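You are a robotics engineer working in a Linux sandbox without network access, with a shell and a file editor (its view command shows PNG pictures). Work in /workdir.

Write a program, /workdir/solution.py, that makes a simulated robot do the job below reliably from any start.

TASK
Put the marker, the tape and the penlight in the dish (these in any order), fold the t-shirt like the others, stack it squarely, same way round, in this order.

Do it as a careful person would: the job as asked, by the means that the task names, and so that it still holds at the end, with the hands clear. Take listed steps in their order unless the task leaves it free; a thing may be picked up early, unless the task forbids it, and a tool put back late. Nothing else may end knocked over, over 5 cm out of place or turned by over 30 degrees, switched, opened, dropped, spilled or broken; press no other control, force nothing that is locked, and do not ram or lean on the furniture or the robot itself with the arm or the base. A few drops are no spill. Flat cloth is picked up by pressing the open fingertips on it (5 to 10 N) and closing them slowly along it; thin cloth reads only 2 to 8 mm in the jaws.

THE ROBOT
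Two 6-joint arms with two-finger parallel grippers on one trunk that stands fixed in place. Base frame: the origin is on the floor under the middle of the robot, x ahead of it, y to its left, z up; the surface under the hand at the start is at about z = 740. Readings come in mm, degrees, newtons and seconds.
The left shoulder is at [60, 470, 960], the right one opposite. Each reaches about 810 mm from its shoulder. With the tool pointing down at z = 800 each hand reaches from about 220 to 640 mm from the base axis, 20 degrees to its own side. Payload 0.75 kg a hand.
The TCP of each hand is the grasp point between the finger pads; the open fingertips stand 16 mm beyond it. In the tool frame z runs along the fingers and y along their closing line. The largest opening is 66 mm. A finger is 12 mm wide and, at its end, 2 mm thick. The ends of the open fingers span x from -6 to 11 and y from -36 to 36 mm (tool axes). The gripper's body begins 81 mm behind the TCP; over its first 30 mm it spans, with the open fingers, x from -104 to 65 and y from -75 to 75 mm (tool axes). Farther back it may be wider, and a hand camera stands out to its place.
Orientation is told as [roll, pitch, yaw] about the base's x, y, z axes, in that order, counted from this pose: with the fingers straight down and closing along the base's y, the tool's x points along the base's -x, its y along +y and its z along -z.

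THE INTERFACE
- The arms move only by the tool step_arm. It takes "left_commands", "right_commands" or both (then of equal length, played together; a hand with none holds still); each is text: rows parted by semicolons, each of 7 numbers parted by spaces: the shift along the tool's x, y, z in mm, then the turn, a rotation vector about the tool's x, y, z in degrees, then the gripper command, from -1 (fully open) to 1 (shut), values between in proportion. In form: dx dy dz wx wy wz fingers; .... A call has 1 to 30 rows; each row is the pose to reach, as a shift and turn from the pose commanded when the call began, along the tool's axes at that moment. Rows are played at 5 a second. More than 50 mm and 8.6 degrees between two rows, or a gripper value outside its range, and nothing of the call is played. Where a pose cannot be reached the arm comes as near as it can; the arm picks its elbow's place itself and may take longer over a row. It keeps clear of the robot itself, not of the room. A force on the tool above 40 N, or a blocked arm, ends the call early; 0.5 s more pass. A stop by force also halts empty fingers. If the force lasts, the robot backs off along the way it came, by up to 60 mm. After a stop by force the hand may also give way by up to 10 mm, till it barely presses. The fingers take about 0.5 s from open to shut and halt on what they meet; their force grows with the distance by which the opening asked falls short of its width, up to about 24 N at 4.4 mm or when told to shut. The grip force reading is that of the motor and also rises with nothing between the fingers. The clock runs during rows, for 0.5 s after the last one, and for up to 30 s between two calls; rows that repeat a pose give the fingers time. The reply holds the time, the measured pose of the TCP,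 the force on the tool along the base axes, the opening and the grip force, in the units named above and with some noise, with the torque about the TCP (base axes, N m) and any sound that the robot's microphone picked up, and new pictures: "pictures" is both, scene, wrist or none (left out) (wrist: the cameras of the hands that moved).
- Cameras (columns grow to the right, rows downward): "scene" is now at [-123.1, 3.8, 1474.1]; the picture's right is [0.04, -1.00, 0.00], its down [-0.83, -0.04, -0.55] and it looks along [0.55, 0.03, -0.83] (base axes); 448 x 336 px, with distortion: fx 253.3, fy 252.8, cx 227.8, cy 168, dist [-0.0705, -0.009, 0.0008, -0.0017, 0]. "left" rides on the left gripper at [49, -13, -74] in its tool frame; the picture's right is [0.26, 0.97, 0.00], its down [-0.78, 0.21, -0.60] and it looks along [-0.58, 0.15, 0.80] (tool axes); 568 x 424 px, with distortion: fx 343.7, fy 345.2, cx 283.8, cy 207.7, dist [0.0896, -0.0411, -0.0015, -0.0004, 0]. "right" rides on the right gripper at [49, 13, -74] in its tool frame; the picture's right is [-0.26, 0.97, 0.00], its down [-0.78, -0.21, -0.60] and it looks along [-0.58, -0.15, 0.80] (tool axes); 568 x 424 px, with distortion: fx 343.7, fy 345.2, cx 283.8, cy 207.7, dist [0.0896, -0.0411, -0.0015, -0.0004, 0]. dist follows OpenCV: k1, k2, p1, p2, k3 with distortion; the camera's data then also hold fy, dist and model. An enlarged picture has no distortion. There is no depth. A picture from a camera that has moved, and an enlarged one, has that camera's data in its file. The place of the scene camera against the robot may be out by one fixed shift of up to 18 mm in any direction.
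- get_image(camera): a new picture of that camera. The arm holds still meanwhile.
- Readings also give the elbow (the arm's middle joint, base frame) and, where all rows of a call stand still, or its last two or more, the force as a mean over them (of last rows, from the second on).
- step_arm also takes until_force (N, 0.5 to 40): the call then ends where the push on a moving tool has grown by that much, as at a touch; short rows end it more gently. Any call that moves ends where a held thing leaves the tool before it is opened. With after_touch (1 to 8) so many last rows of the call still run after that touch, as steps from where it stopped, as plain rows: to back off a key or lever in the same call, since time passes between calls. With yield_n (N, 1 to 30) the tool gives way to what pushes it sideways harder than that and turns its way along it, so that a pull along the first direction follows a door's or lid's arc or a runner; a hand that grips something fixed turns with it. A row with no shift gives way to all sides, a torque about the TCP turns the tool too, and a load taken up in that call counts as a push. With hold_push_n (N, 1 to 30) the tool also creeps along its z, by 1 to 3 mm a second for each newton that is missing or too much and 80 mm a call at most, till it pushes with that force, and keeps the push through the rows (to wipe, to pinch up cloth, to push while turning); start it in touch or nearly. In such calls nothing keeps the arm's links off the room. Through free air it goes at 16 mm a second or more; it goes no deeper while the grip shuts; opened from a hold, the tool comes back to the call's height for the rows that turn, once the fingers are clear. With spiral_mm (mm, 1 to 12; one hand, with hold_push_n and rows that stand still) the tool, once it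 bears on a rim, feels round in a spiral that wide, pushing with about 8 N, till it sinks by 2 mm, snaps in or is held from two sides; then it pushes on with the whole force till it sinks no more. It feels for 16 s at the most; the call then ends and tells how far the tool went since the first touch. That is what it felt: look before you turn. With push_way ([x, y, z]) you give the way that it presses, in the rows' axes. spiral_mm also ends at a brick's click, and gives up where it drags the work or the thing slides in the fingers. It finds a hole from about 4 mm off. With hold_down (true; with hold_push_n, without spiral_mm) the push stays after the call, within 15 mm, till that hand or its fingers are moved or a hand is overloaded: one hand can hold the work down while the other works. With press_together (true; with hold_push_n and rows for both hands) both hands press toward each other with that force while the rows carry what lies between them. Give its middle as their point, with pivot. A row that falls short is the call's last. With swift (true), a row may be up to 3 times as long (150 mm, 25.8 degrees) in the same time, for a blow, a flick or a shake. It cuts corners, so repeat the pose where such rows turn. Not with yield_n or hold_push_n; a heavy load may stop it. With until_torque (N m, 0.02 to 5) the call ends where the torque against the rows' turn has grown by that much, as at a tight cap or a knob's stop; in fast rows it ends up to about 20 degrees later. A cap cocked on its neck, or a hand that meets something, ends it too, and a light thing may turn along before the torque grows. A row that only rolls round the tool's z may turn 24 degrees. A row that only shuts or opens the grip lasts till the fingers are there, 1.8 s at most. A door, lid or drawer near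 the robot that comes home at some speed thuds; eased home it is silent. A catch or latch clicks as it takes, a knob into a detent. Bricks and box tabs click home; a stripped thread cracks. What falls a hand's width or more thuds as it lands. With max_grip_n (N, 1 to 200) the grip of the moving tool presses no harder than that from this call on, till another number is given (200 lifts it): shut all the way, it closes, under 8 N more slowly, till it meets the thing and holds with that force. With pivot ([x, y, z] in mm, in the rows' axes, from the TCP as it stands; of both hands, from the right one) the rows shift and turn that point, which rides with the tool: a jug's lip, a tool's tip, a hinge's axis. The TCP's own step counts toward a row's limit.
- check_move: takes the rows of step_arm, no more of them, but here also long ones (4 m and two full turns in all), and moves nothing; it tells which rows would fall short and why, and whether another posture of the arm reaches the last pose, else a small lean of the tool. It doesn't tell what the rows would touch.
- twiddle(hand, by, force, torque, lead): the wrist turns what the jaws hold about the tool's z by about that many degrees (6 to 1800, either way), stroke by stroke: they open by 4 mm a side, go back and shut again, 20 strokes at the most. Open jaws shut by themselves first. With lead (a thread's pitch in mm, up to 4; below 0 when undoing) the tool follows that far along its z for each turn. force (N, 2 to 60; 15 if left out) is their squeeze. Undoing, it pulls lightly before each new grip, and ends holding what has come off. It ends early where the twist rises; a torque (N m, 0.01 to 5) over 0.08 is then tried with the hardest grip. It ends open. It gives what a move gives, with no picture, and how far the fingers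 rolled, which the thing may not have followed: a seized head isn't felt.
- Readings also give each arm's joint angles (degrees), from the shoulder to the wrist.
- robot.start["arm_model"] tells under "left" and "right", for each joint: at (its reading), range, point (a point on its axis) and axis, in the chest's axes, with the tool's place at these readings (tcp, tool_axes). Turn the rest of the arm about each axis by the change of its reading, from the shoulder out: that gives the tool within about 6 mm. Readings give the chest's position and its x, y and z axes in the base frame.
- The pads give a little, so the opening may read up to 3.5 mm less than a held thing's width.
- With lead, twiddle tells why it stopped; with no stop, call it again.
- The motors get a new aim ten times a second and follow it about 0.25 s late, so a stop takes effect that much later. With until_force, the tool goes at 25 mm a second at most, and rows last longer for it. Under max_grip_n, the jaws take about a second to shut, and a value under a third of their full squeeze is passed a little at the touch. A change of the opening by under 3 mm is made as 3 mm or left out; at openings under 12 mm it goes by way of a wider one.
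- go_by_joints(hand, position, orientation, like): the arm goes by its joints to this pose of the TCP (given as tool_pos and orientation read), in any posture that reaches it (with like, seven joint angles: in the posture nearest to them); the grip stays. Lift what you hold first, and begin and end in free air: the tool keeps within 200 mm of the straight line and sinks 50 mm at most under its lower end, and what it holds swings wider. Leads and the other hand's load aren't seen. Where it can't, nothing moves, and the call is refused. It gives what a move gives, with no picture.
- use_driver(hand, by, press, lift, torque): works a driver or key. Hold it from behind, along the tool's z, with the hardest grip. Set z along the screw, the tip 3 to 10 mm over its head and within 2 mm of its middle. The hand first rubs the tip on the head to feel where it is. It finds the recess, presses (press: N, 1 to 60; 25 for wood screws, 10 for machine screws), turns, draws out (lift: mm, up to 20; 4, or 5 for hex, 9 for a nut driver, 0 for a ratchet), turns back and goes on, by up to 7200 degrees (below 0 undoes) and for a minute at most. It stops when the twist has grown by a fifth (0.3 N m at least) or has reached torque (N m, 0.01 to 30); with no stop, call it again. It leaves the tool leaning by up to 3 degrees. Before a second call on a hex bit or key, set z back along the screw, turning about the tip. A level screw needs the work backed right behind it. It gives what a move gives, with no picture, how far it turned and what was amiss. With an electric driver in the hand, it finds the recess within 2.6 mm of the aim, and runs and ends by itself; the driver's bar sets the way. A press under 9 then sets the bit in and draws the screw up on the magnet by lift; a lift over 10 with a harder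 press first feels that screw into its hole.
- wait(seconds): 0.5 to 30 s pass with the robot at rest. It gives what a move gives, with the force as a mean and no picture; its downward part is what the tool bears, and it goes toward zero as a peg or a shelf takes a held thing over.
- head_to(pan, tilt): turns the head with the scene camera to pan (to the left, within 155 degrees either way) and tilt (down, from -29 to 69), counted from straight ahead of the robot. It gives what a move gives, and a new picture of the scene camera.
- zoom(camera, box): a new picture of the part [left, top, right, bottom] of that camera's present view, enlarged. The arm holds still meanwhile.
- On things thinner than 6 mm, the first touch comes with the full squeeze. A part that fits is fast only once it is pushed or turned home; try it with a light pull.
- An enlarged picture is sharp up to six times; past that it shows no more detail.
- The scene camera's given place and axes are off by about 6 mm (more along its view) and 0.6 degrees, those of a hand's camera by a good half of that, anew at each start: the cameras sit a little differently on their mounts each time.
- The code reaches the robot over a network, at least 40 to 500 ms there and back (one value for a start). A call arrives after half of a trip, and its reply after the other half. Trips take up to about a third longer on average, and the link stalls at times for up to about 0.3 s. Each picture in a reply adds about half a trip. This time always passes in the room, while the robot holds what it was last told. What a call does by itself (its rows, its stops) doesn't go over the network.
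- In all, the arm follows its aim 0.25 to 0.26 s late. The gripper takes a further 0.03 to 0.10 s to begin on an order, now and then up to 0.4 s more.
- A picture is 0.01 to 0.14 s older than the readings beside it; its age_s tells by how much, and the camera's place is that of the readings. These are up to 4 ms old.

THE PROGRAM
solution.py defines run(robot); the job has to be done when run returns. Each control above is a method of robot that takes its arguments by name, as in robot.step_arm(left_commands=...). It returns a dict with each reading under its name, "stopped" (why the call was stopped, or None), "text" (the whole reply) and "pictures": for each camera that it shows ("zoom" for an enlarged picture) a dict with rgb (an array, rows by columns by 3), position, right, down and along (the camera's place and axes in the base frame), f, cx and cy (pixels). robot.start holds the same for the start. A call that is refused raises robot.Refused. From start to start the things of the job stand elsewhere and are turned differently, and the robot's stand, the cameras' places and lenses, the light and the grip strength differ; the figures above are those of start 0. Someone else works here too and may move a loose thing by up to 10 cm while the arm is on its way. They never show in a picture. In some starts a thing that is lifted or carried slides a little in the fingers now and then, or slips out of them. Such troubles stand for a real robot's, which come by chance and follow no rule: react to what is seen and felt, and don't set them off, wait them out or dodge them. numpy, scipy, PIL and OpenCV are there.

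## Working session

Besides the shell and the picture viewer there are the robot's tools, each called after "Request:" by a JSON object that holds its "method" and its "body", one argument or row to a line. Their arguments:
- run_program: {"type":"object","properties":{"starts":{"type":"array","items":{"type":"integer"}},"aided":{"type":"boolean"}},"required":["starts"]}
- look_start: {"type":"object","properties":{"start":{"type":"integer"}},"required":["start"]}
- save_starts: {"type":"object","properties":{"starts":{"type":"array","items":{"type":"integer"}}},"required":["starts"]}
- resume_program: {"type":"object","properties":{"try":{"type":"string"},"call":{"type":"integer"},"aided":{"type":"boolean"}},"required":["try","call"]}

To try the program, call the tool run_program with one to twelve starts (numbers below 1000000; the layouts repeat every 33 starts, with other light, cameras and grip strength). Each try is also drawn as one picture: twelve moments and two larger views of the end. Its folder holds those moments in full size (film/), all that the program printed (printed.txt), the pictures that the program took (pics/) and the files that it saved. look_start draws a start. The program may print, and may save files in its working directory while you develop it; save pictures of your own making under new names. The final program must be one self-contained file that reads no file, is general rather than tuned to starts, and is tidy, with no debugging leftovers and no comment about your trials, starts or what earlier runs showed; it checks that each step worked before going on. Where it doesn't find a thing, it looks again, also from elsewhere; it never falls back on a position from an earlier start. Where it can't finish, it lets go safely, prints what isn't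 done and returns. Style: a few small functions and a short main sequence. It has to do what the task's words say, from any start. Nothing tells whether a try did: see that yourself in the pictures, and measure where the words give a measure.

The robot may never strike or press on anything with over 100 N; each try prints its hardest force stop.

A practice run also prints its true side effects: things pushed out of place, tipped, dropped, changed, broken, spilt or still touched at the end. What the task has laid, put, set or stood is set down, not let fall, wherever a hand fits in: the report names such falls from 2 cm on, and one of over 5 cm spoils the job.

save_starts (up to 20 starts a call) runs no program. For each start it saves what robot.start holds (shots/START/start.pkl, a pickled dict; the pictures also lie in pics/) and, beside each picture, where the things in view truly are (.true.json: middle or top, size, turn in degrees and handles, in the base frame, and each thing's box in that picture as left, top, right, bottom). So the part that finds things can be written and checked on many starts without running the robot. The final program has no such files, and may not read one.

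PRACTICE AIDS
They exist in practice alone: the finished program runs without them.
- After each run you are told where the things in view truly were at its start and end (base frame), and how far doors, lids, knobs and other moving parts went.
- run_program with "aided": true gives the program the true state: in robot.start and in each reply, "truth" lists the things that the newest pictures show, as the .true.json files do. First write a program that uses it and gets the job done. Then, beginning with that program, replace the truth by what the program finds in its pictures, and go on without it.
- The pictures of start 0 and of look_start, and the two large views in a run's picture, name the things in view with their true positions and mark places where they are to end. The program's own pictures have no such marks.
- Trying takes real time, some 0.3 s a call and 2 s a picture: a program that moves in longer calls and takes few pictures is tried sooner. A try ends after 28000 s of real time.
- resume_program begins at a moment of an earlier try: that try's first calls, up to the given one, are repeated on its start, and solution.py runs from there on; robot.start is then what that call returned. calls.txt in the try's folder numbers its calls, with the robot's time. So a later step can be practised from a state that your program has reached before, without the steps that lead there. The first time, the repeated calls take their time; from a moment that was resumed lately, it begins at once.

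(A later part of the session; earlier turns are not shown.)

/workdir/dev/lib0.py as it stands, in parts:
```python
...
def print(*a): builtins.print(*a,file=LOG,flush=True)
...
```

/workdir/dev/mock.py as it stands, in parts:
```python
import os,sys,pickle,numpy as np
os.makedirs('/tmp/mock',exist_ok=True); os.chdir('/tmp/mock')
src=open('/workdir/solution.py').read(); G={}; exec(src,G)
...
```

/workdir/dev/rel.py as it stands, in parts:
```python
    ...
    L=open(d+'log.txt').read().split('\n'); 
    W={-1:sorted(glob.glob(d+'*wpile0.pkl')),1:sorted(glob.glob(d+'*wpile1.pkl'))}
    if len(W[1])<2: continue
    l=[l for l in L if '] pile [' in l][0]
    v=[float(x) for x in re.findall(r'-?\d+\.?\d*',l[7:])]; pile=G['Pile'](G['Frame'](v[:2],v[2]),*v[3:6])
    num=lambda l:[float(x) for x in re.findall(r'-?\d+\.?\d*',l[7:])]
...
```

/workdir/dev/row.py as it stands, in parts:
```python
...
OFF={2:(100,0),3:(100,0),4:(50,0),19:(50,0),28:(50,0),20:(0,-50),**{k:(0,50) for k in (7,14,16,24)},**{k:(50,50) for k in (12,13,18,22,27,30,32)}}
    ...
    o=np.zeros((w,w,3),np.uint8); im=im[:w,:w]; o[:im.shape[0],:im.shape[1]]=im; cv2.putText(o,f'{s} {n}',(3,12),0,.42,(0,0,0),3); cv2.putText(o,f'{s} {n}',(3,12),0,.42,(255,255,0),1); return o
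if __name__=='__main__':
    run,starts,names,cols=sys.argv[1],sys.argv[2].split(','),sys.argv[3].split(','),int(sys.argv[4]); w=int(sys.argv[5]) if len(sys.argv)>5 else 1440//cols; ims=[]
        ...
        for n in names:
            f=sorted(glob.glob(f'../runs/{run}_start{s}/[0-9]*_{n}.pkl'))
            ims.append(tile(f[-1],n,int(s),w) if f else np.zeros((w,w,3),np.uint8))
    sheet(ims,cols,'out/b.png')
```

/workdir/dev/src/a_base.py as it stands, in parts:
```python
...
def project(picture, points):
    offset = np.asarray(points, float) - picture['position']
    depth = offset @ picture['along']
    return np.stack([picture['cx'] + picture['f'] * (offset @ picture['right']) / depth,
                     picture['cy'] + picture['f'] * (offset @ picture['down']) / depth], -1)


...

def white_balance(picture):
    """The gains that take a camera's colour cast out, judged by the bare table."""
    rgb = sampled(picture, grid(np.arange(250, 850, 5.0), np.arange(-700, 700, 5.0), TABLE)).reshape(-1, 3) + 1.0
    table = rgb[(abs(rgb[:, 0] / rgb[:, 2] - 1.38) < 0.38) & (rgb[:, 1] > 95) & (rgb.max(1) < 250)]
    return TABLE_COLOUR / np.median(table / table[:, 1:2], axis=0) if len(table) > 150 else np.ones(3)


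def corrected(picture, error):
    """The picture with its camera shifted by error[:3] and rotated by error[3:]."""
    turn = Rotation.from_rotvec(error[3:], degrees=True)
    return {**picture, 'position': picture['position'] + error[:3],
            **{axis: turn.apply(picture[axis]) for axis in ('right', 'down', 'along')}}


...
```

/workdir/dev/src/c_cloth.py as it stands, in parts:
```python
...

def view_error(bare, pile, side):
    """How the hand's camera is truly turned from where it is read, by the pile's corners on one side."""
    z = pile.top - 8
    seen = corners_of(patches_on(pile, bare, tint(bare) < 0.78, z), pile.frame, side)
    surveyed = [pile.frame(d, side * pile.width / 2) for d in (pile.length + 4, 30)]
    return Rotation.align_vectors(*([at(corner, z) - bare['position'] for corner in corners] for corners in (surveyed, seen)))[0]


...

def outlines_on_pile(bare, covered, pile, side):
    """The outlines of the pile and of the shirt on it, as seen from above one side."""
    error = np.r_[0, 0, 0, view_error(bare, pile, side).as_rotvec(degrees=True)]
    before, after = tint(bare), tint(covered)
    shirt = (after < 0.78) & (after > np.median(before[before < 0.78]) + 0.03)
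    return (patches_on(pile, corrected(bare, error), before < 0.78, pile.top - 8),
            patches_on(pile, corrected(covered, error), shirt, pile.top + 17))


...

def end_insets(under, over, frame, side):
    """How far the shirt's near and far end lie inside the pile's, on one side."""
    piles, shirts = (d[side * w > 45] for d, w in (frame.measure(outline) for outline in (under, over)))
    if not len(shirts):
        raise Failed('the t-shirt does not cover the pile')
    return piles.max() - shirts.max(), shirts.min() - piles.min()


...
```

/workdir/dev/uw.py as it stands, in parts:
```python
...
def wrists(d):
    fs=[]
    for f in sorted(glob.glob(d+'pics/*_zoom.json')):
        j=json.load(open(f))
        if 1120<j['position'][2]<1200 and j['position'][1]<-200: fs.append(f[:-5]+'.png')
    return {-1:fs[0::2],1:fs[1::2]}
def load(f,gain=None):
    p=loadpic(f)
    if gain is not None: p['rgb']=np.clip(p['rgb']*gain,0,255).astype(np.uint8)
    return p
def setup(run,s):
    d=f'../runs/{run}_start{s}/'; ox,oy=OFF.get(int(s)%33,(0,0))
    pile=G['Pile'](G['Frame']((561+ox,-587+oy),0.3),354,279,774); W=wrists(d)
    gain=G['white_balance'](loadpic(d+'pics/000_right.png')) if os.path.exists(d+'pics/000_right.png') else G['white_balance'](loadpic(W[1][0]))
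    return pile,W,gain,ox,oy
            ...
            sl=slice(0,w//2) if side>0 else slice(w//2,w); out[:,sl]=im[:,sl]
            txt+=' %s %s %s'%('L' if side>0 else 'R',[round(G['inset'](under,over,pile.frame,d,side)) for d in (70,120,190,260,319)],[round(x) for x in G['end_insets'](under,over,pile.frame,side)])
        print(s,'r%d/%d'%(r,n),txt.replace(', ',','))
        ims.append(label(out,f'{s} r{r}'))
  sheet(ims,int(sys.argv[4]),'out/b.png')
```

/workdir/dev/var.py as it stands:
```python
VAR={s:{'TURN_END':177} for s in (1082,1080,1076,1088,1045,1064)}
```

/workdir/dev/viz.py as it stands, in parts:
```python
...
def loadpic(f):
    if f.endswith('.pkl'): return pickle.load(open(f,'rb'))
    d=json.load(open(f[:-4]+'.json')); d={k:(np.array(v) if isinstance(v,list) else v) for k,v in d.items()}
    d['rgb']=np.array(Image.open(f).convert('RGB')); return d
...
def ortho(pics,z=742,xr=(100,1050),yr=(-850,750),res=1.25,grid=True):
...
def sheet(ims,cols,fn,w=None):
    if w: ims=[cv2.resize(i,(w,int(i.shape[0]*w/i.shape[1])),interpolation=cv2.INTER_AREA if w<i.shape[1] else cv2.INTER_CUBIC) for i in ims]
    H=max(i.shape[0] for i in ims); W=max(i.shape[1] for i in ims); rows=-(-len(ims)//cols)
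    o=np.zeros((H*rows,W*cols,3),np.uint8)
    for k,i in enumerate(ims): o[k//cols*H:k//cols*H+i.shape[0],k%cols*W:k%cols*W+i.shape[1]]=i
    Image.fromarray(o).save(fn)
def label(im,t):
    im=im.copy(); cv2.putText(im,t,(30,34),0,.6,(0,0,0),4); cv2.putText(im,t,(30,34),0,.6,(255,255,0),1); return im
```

```bash
cd /workdir/dev; S=1059,1079,1081,1063,1044,1042,1082,1080,1076,1088,1045,1064; ./sm.sh 037 $S | sed -E 's/(f[rl] [0-9]+ [-0-9.]+\| ?)+//'; for s in ${S//,/ }; do echo $s $(grep " trim" ../runs/037_start$s/log.txt | cut -c8-) $(grep STOP ../runs/037_start$s/log.txt | grep "limit" | cut -c1-90); done
cat > wv.py <<'E'
# wrist views as plan pictures with the pile's outline: wv.py RUN starts rounds cols w   (dev runs)
from row import *
import os,re
src=open('/workdir/dev/src/dev_head.py').read()+'IDS={};VAR={}\n'+''.join(open('/workdir/dev/src/'+f+'.py').read() for f in('a_base','b_items','c_cloth','d_main')); cwd=os.getcwd(); os.chdir('/tmp/mock'); G={}; exec(src,G); os.chdir(cwd)
def plan(pile,bare,cov,ox,oy,w,line=True):
    out=np.zeros((w,w,3),np.uint8); res=440/w; txt=''
    for side in (-1,1):
        b,c=bare[side],cov[side]; under,over=G['outlines_on_pile'](b,c,pile,side)
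        c=G['corrected'](c,np.r_[0,0,0,G['view_error'](b,pile,side).as_rotvec(degrees=True)])
        im=ortho([c],z=pile.top+17,xr=(165+ox,605+ox),yr=(-805+oy,-365+oy),res=res,grid=False)[:w,:w].copy()
        im=np.clip(im*(150/np.median(im[im[...,2]>im[...,0]*1.3][:,2])),0,255).astype(np.uint8)
        m=np.zeros((w,w),np.uint8); cv2.polylines(m,[np.int32(np.c_[(-365+oy-under[:,1])/res,(605+ox-under[:,0])/res])],True,1,1)
        m[int(w*.22):int(w*.85),int(w*.25):int(w*.75)]=0
        if line: im[m>0]=(255,0,0)
        sl=slice(0,w//2-int(w*.05)) if side>0 else slice(w//2-int(w*.05),w); out[:,sl]=im[:,sl]
        txt+=' %s %s %s'%('L' if side>0 else 'R',[round(G['inset'](under,over,pile.frame,d,side)) for d in (70,120,190,260,319)],[round(x) for x in G['end_insets'](under,over,pile.frame,side)])
    return out,txt.replace(', ',',')
if __name__=='__main__':
  run=sys.argv[1]; ims=[]; w=int(sys.argv[5]) if len(sys.argv)>5 else 400
  for s in sys.argv[2].split(','):
    d=f'../runs/{run}_start{s}/'; ox,oy=OFF.get(int(s)%33,(0,0))
    if os.path.exists(d+'log.txt'):
        l=[l for l in open(d+'log.txt') if '] pile [' in l][0]
        v=[float(x) for x in re.findall(r'-?\d+\.?\d*',l[7:])]; pile=G['Pile'](G['Frame'](v[:2],v[2]),*v[3:6])
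        W={-1:[loadpic(f) for f in sorted(glob.glob(d+'*wpile0.pkl'))],1:[loadpic(f) for f in sorted(glob.glob(d+'*wpile1.pkl'))]}
    else:
        pile=G['Pile'](G['Frame']((561+ox,-587+oy),0.3),354,279,775); gain=G['white_balance'](loadpic(d+'pics/000_right.png')); ps=[]
        for f in sorted(glob.glob(d+'pics/*_zoom.json')):
            j=json.load(open(f))
            if 1120<j['position'][2]<1210 and j['position'][1]<-200:
                p=loadpic(f[:-5]+'.png'); p['rgb']=np.clip(p['rgb']*gain,0,255).astype(np.uint8); ps.append(p)
        W={-1:ps[1::2],1:ps[2::2]}
    n=len(W[1])-1
    for r in map(int,sys.argv[3].split(',')):
        if r>=n or n<1: ims.append(np.zeros((w,w,3),np.uint8)); continue
        r=r%n; out,txt=plan(pile,{k:v[0] for k,v in W.items()},{k:v[r+1] for k,v in W.items()},ox,oy,w,len(sys.argv)<7)
        if not os.path.exists(d+'log.txt'): print(s,'r%d/%d'%(r,n),txt)
        ims.append(label(out,f'{s} r{r}'))
  sheet(ims,int(sys.argv[4]),'out/b.png')
E
python3 wv.py 037 $S 0,-1 6 320
```

```text
== 1059:  packet [114,110,104,-144,-136,-128] 240| corner [-7 374] 1|
   R [26,18,10,10,34] [-14 13]| L [-5,-9,-14,-12,-10] [-1 -2]| pull 320 35 -10 31 12| pull 60 28 -5 24 11| held 6.8| held 4.8|
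   R [3,-2,-6,-3,0] [4 7]| L [3,1,-1,5,1] [0 -8]|
== 1079:  packet [111,106,100,-145,-135,-132] 235| corner [-3 374] 5|
   R [26,15,8,8,17] [-6 15]| L [4,3,0,-3,-7] [7 -9]| pull 317 18 -7 14 4| pull 60 30 4 26 13| held 6.7| held 4.5|
   R [1,0,-2,-2,4] [3 -4]| L [6,8,8,7,3] [4 -10]|
== 1081:  packet [108,106,103,-147,-140,-134] 238| corner [7 378] 15|
   R [23,11,11,9,11] [8 -1]| L [-39,-34,-28,-8,-2] [1 2]| pull 313 16 -6 12 -10| pull 60 26 -39 32 8| held 6.8| held 5.0|
   R [-12,-11,-9,-9,-4] [0 -9]| L [-8,-7,-6,8,14] [10 -12]|
== 1063:  packet [121,125,125,-140,-128,-116] 245| corner [-7 368] 1|
   R [18,10,5,10,26] [-4 -5]| L [0,-8,-9,-9,-15] [-2 -11]| pull 320 29 -14 25 2| pull 60 19 0 18 8| held 7.0| held 6.7|
   R [2,-4,-8,-4,1] [2 -3]| L [0,-1,2,2,-5] [-3 -9]|
== 1044:  packet [107,105,103,-138,-132,-131] 233| corner [-8 361] 0|
   R [11,9,-1,6,16] [-5 -10]| L [9,10,4,-6,-5] [10 -10]| pull 319 17 -5 13 3| pull 61 18 8 18 8| held 6.4| held 4.0|
   R [1,-3,-5,-2,4] [6 -7]| L [16,16,12,9,10] [8 -11]|
== 1042:  packet [124,114,110,-139,-136,-129] 243| corner [4 392] 12|
   R [47,27,10,21,42] [24 -10]| L [-34,-33,-30,-29,-23] [5 -7]| pull 305 40 -26 36 -10| pull 60 53 -35 49 8| held 7.2| held 4.2|
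   R [-12,-18,-18,-21,-13] [26 -13]| L [-11,-3,-6,-6,-3] [8 -6]|FAILED an edge of the t-shirt lies 26 mm from the pile's ['stacking it squarely','putting the full dish back']|
== 1082:  packet [113,114,110,-144,-137,-136] 244| corner [-8 372] 0|
   R [32,14,9,10,22] [2 7]| L [-16,-15,-14,-9,-7] [2 -8]| pull 314 24 -7 20 -4| pull 60 40 -16 36 8| held 7.5| held 4.6|
   R [0,-5,-5,-3,0] [1 -8]| L [-2,-2,2,3,8] [1 -10]|
== 1080:  packet [115,113,113,-148,-140,-135] 247| corner [1 381] 9|
   R [34,11,9,10,19] [5 12]| L [-10,-10,-12,-14,-19] [11 -7]| pull 315 20 -19 19 -7| pull 60 42 -11 38 10| held 7.3| held 4.7|
   R [0,-6,-10,-11,-8] [7 -6]| L [-3,3,4,2,-5] [8 -11]|
== 1076:  packet [108,107,104,-146,-142,-138] 241| corner [-1 375] 7|
   R [29,10,4,8,16] [-7 11]| L [-8,-7,-4,-4,-10] [-2 -1]| pull 321 17 -10 14 5| pull 60 33 -8 29 9| held 7.1| held 4.8|
   R [0,-3,-6,-4,1] [6 -5]| L [-4,0,4,3,-1] [-4 -8]|
== 1088:  packet [112,115,117,-146,-138,-133] 247| corner [-21 361] -13|
   R [27,11,8,11,39] [1 -11]| L [-14,-9,-9,-13,-19] [11 -8]| pull 325 43 -19 39 -3| pull 60 33 -15 29 8| held 6.7| held 3.7|
   R [-7,-13,-12,-13,-8] [11 -8]| L [12,13,12,13,13] [0 -12]|
== 1045:  packet [115,116,115,-140,-132,-123] 241| corner [-8 373] 0|
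   R [27,11,3,3,12] [9 -14]| L [-12,-6,-5,-6,-5] [9 -2]| pull 60 31 -13 27 8| held 6.5|
   R [-2,-6,-7,-3,9] [11 -9]| L [13,12,10,7,5] [11 -10]|
== 1064:  packet [110,109,104,-145,-139,-133] 240| corner [-15 366] -7|
   R [24,10,11,15,32] [-3 13]| L [-7,-9,-10,-13,-24] [8 -10]| pull 316 36 -23 32 1| pull 60 28 -7 24 11| held 6.0| held 3.4|
   R [5,3,2,0,5] [5 -7]| L [-6,-5,-6,-6,-5] [-0 -9]|
1059 trim [-6.4 2.3 -1.5] -7.0
1079 trim [-6.8 2. -0. ] -6.9
1081 trim [ 2.8 -2.1 -1.1] 3.3
1063 trim [-4.9 0.5 -3.2] -5.2
1044 trim [-0.5 -2.4 3.5] 1.0
1042 trim [ 1.5 0.8 -1.8] 0.8 [2179] STOP 372.2 stopped in row 7 (right hand): the force on the tool passed its limit at
1082 trim [-3.9 0.8 -1.6] -4.1
1080 trim [-3.7 2.2 1.3] -4.0
1076 trim [-5.4 1.6 -1. ] -5.5 [ 475] STOP 207.7 stopped in row 1 (right hand): the force on the tool passed its limit at
1088 trim [ 1.4 -0.3 -2.1] 1.1
1045 trim [-0.4 1.5 3.7] -0.2
1064 trim [-2.1 2.4 2. ] -2.7
```

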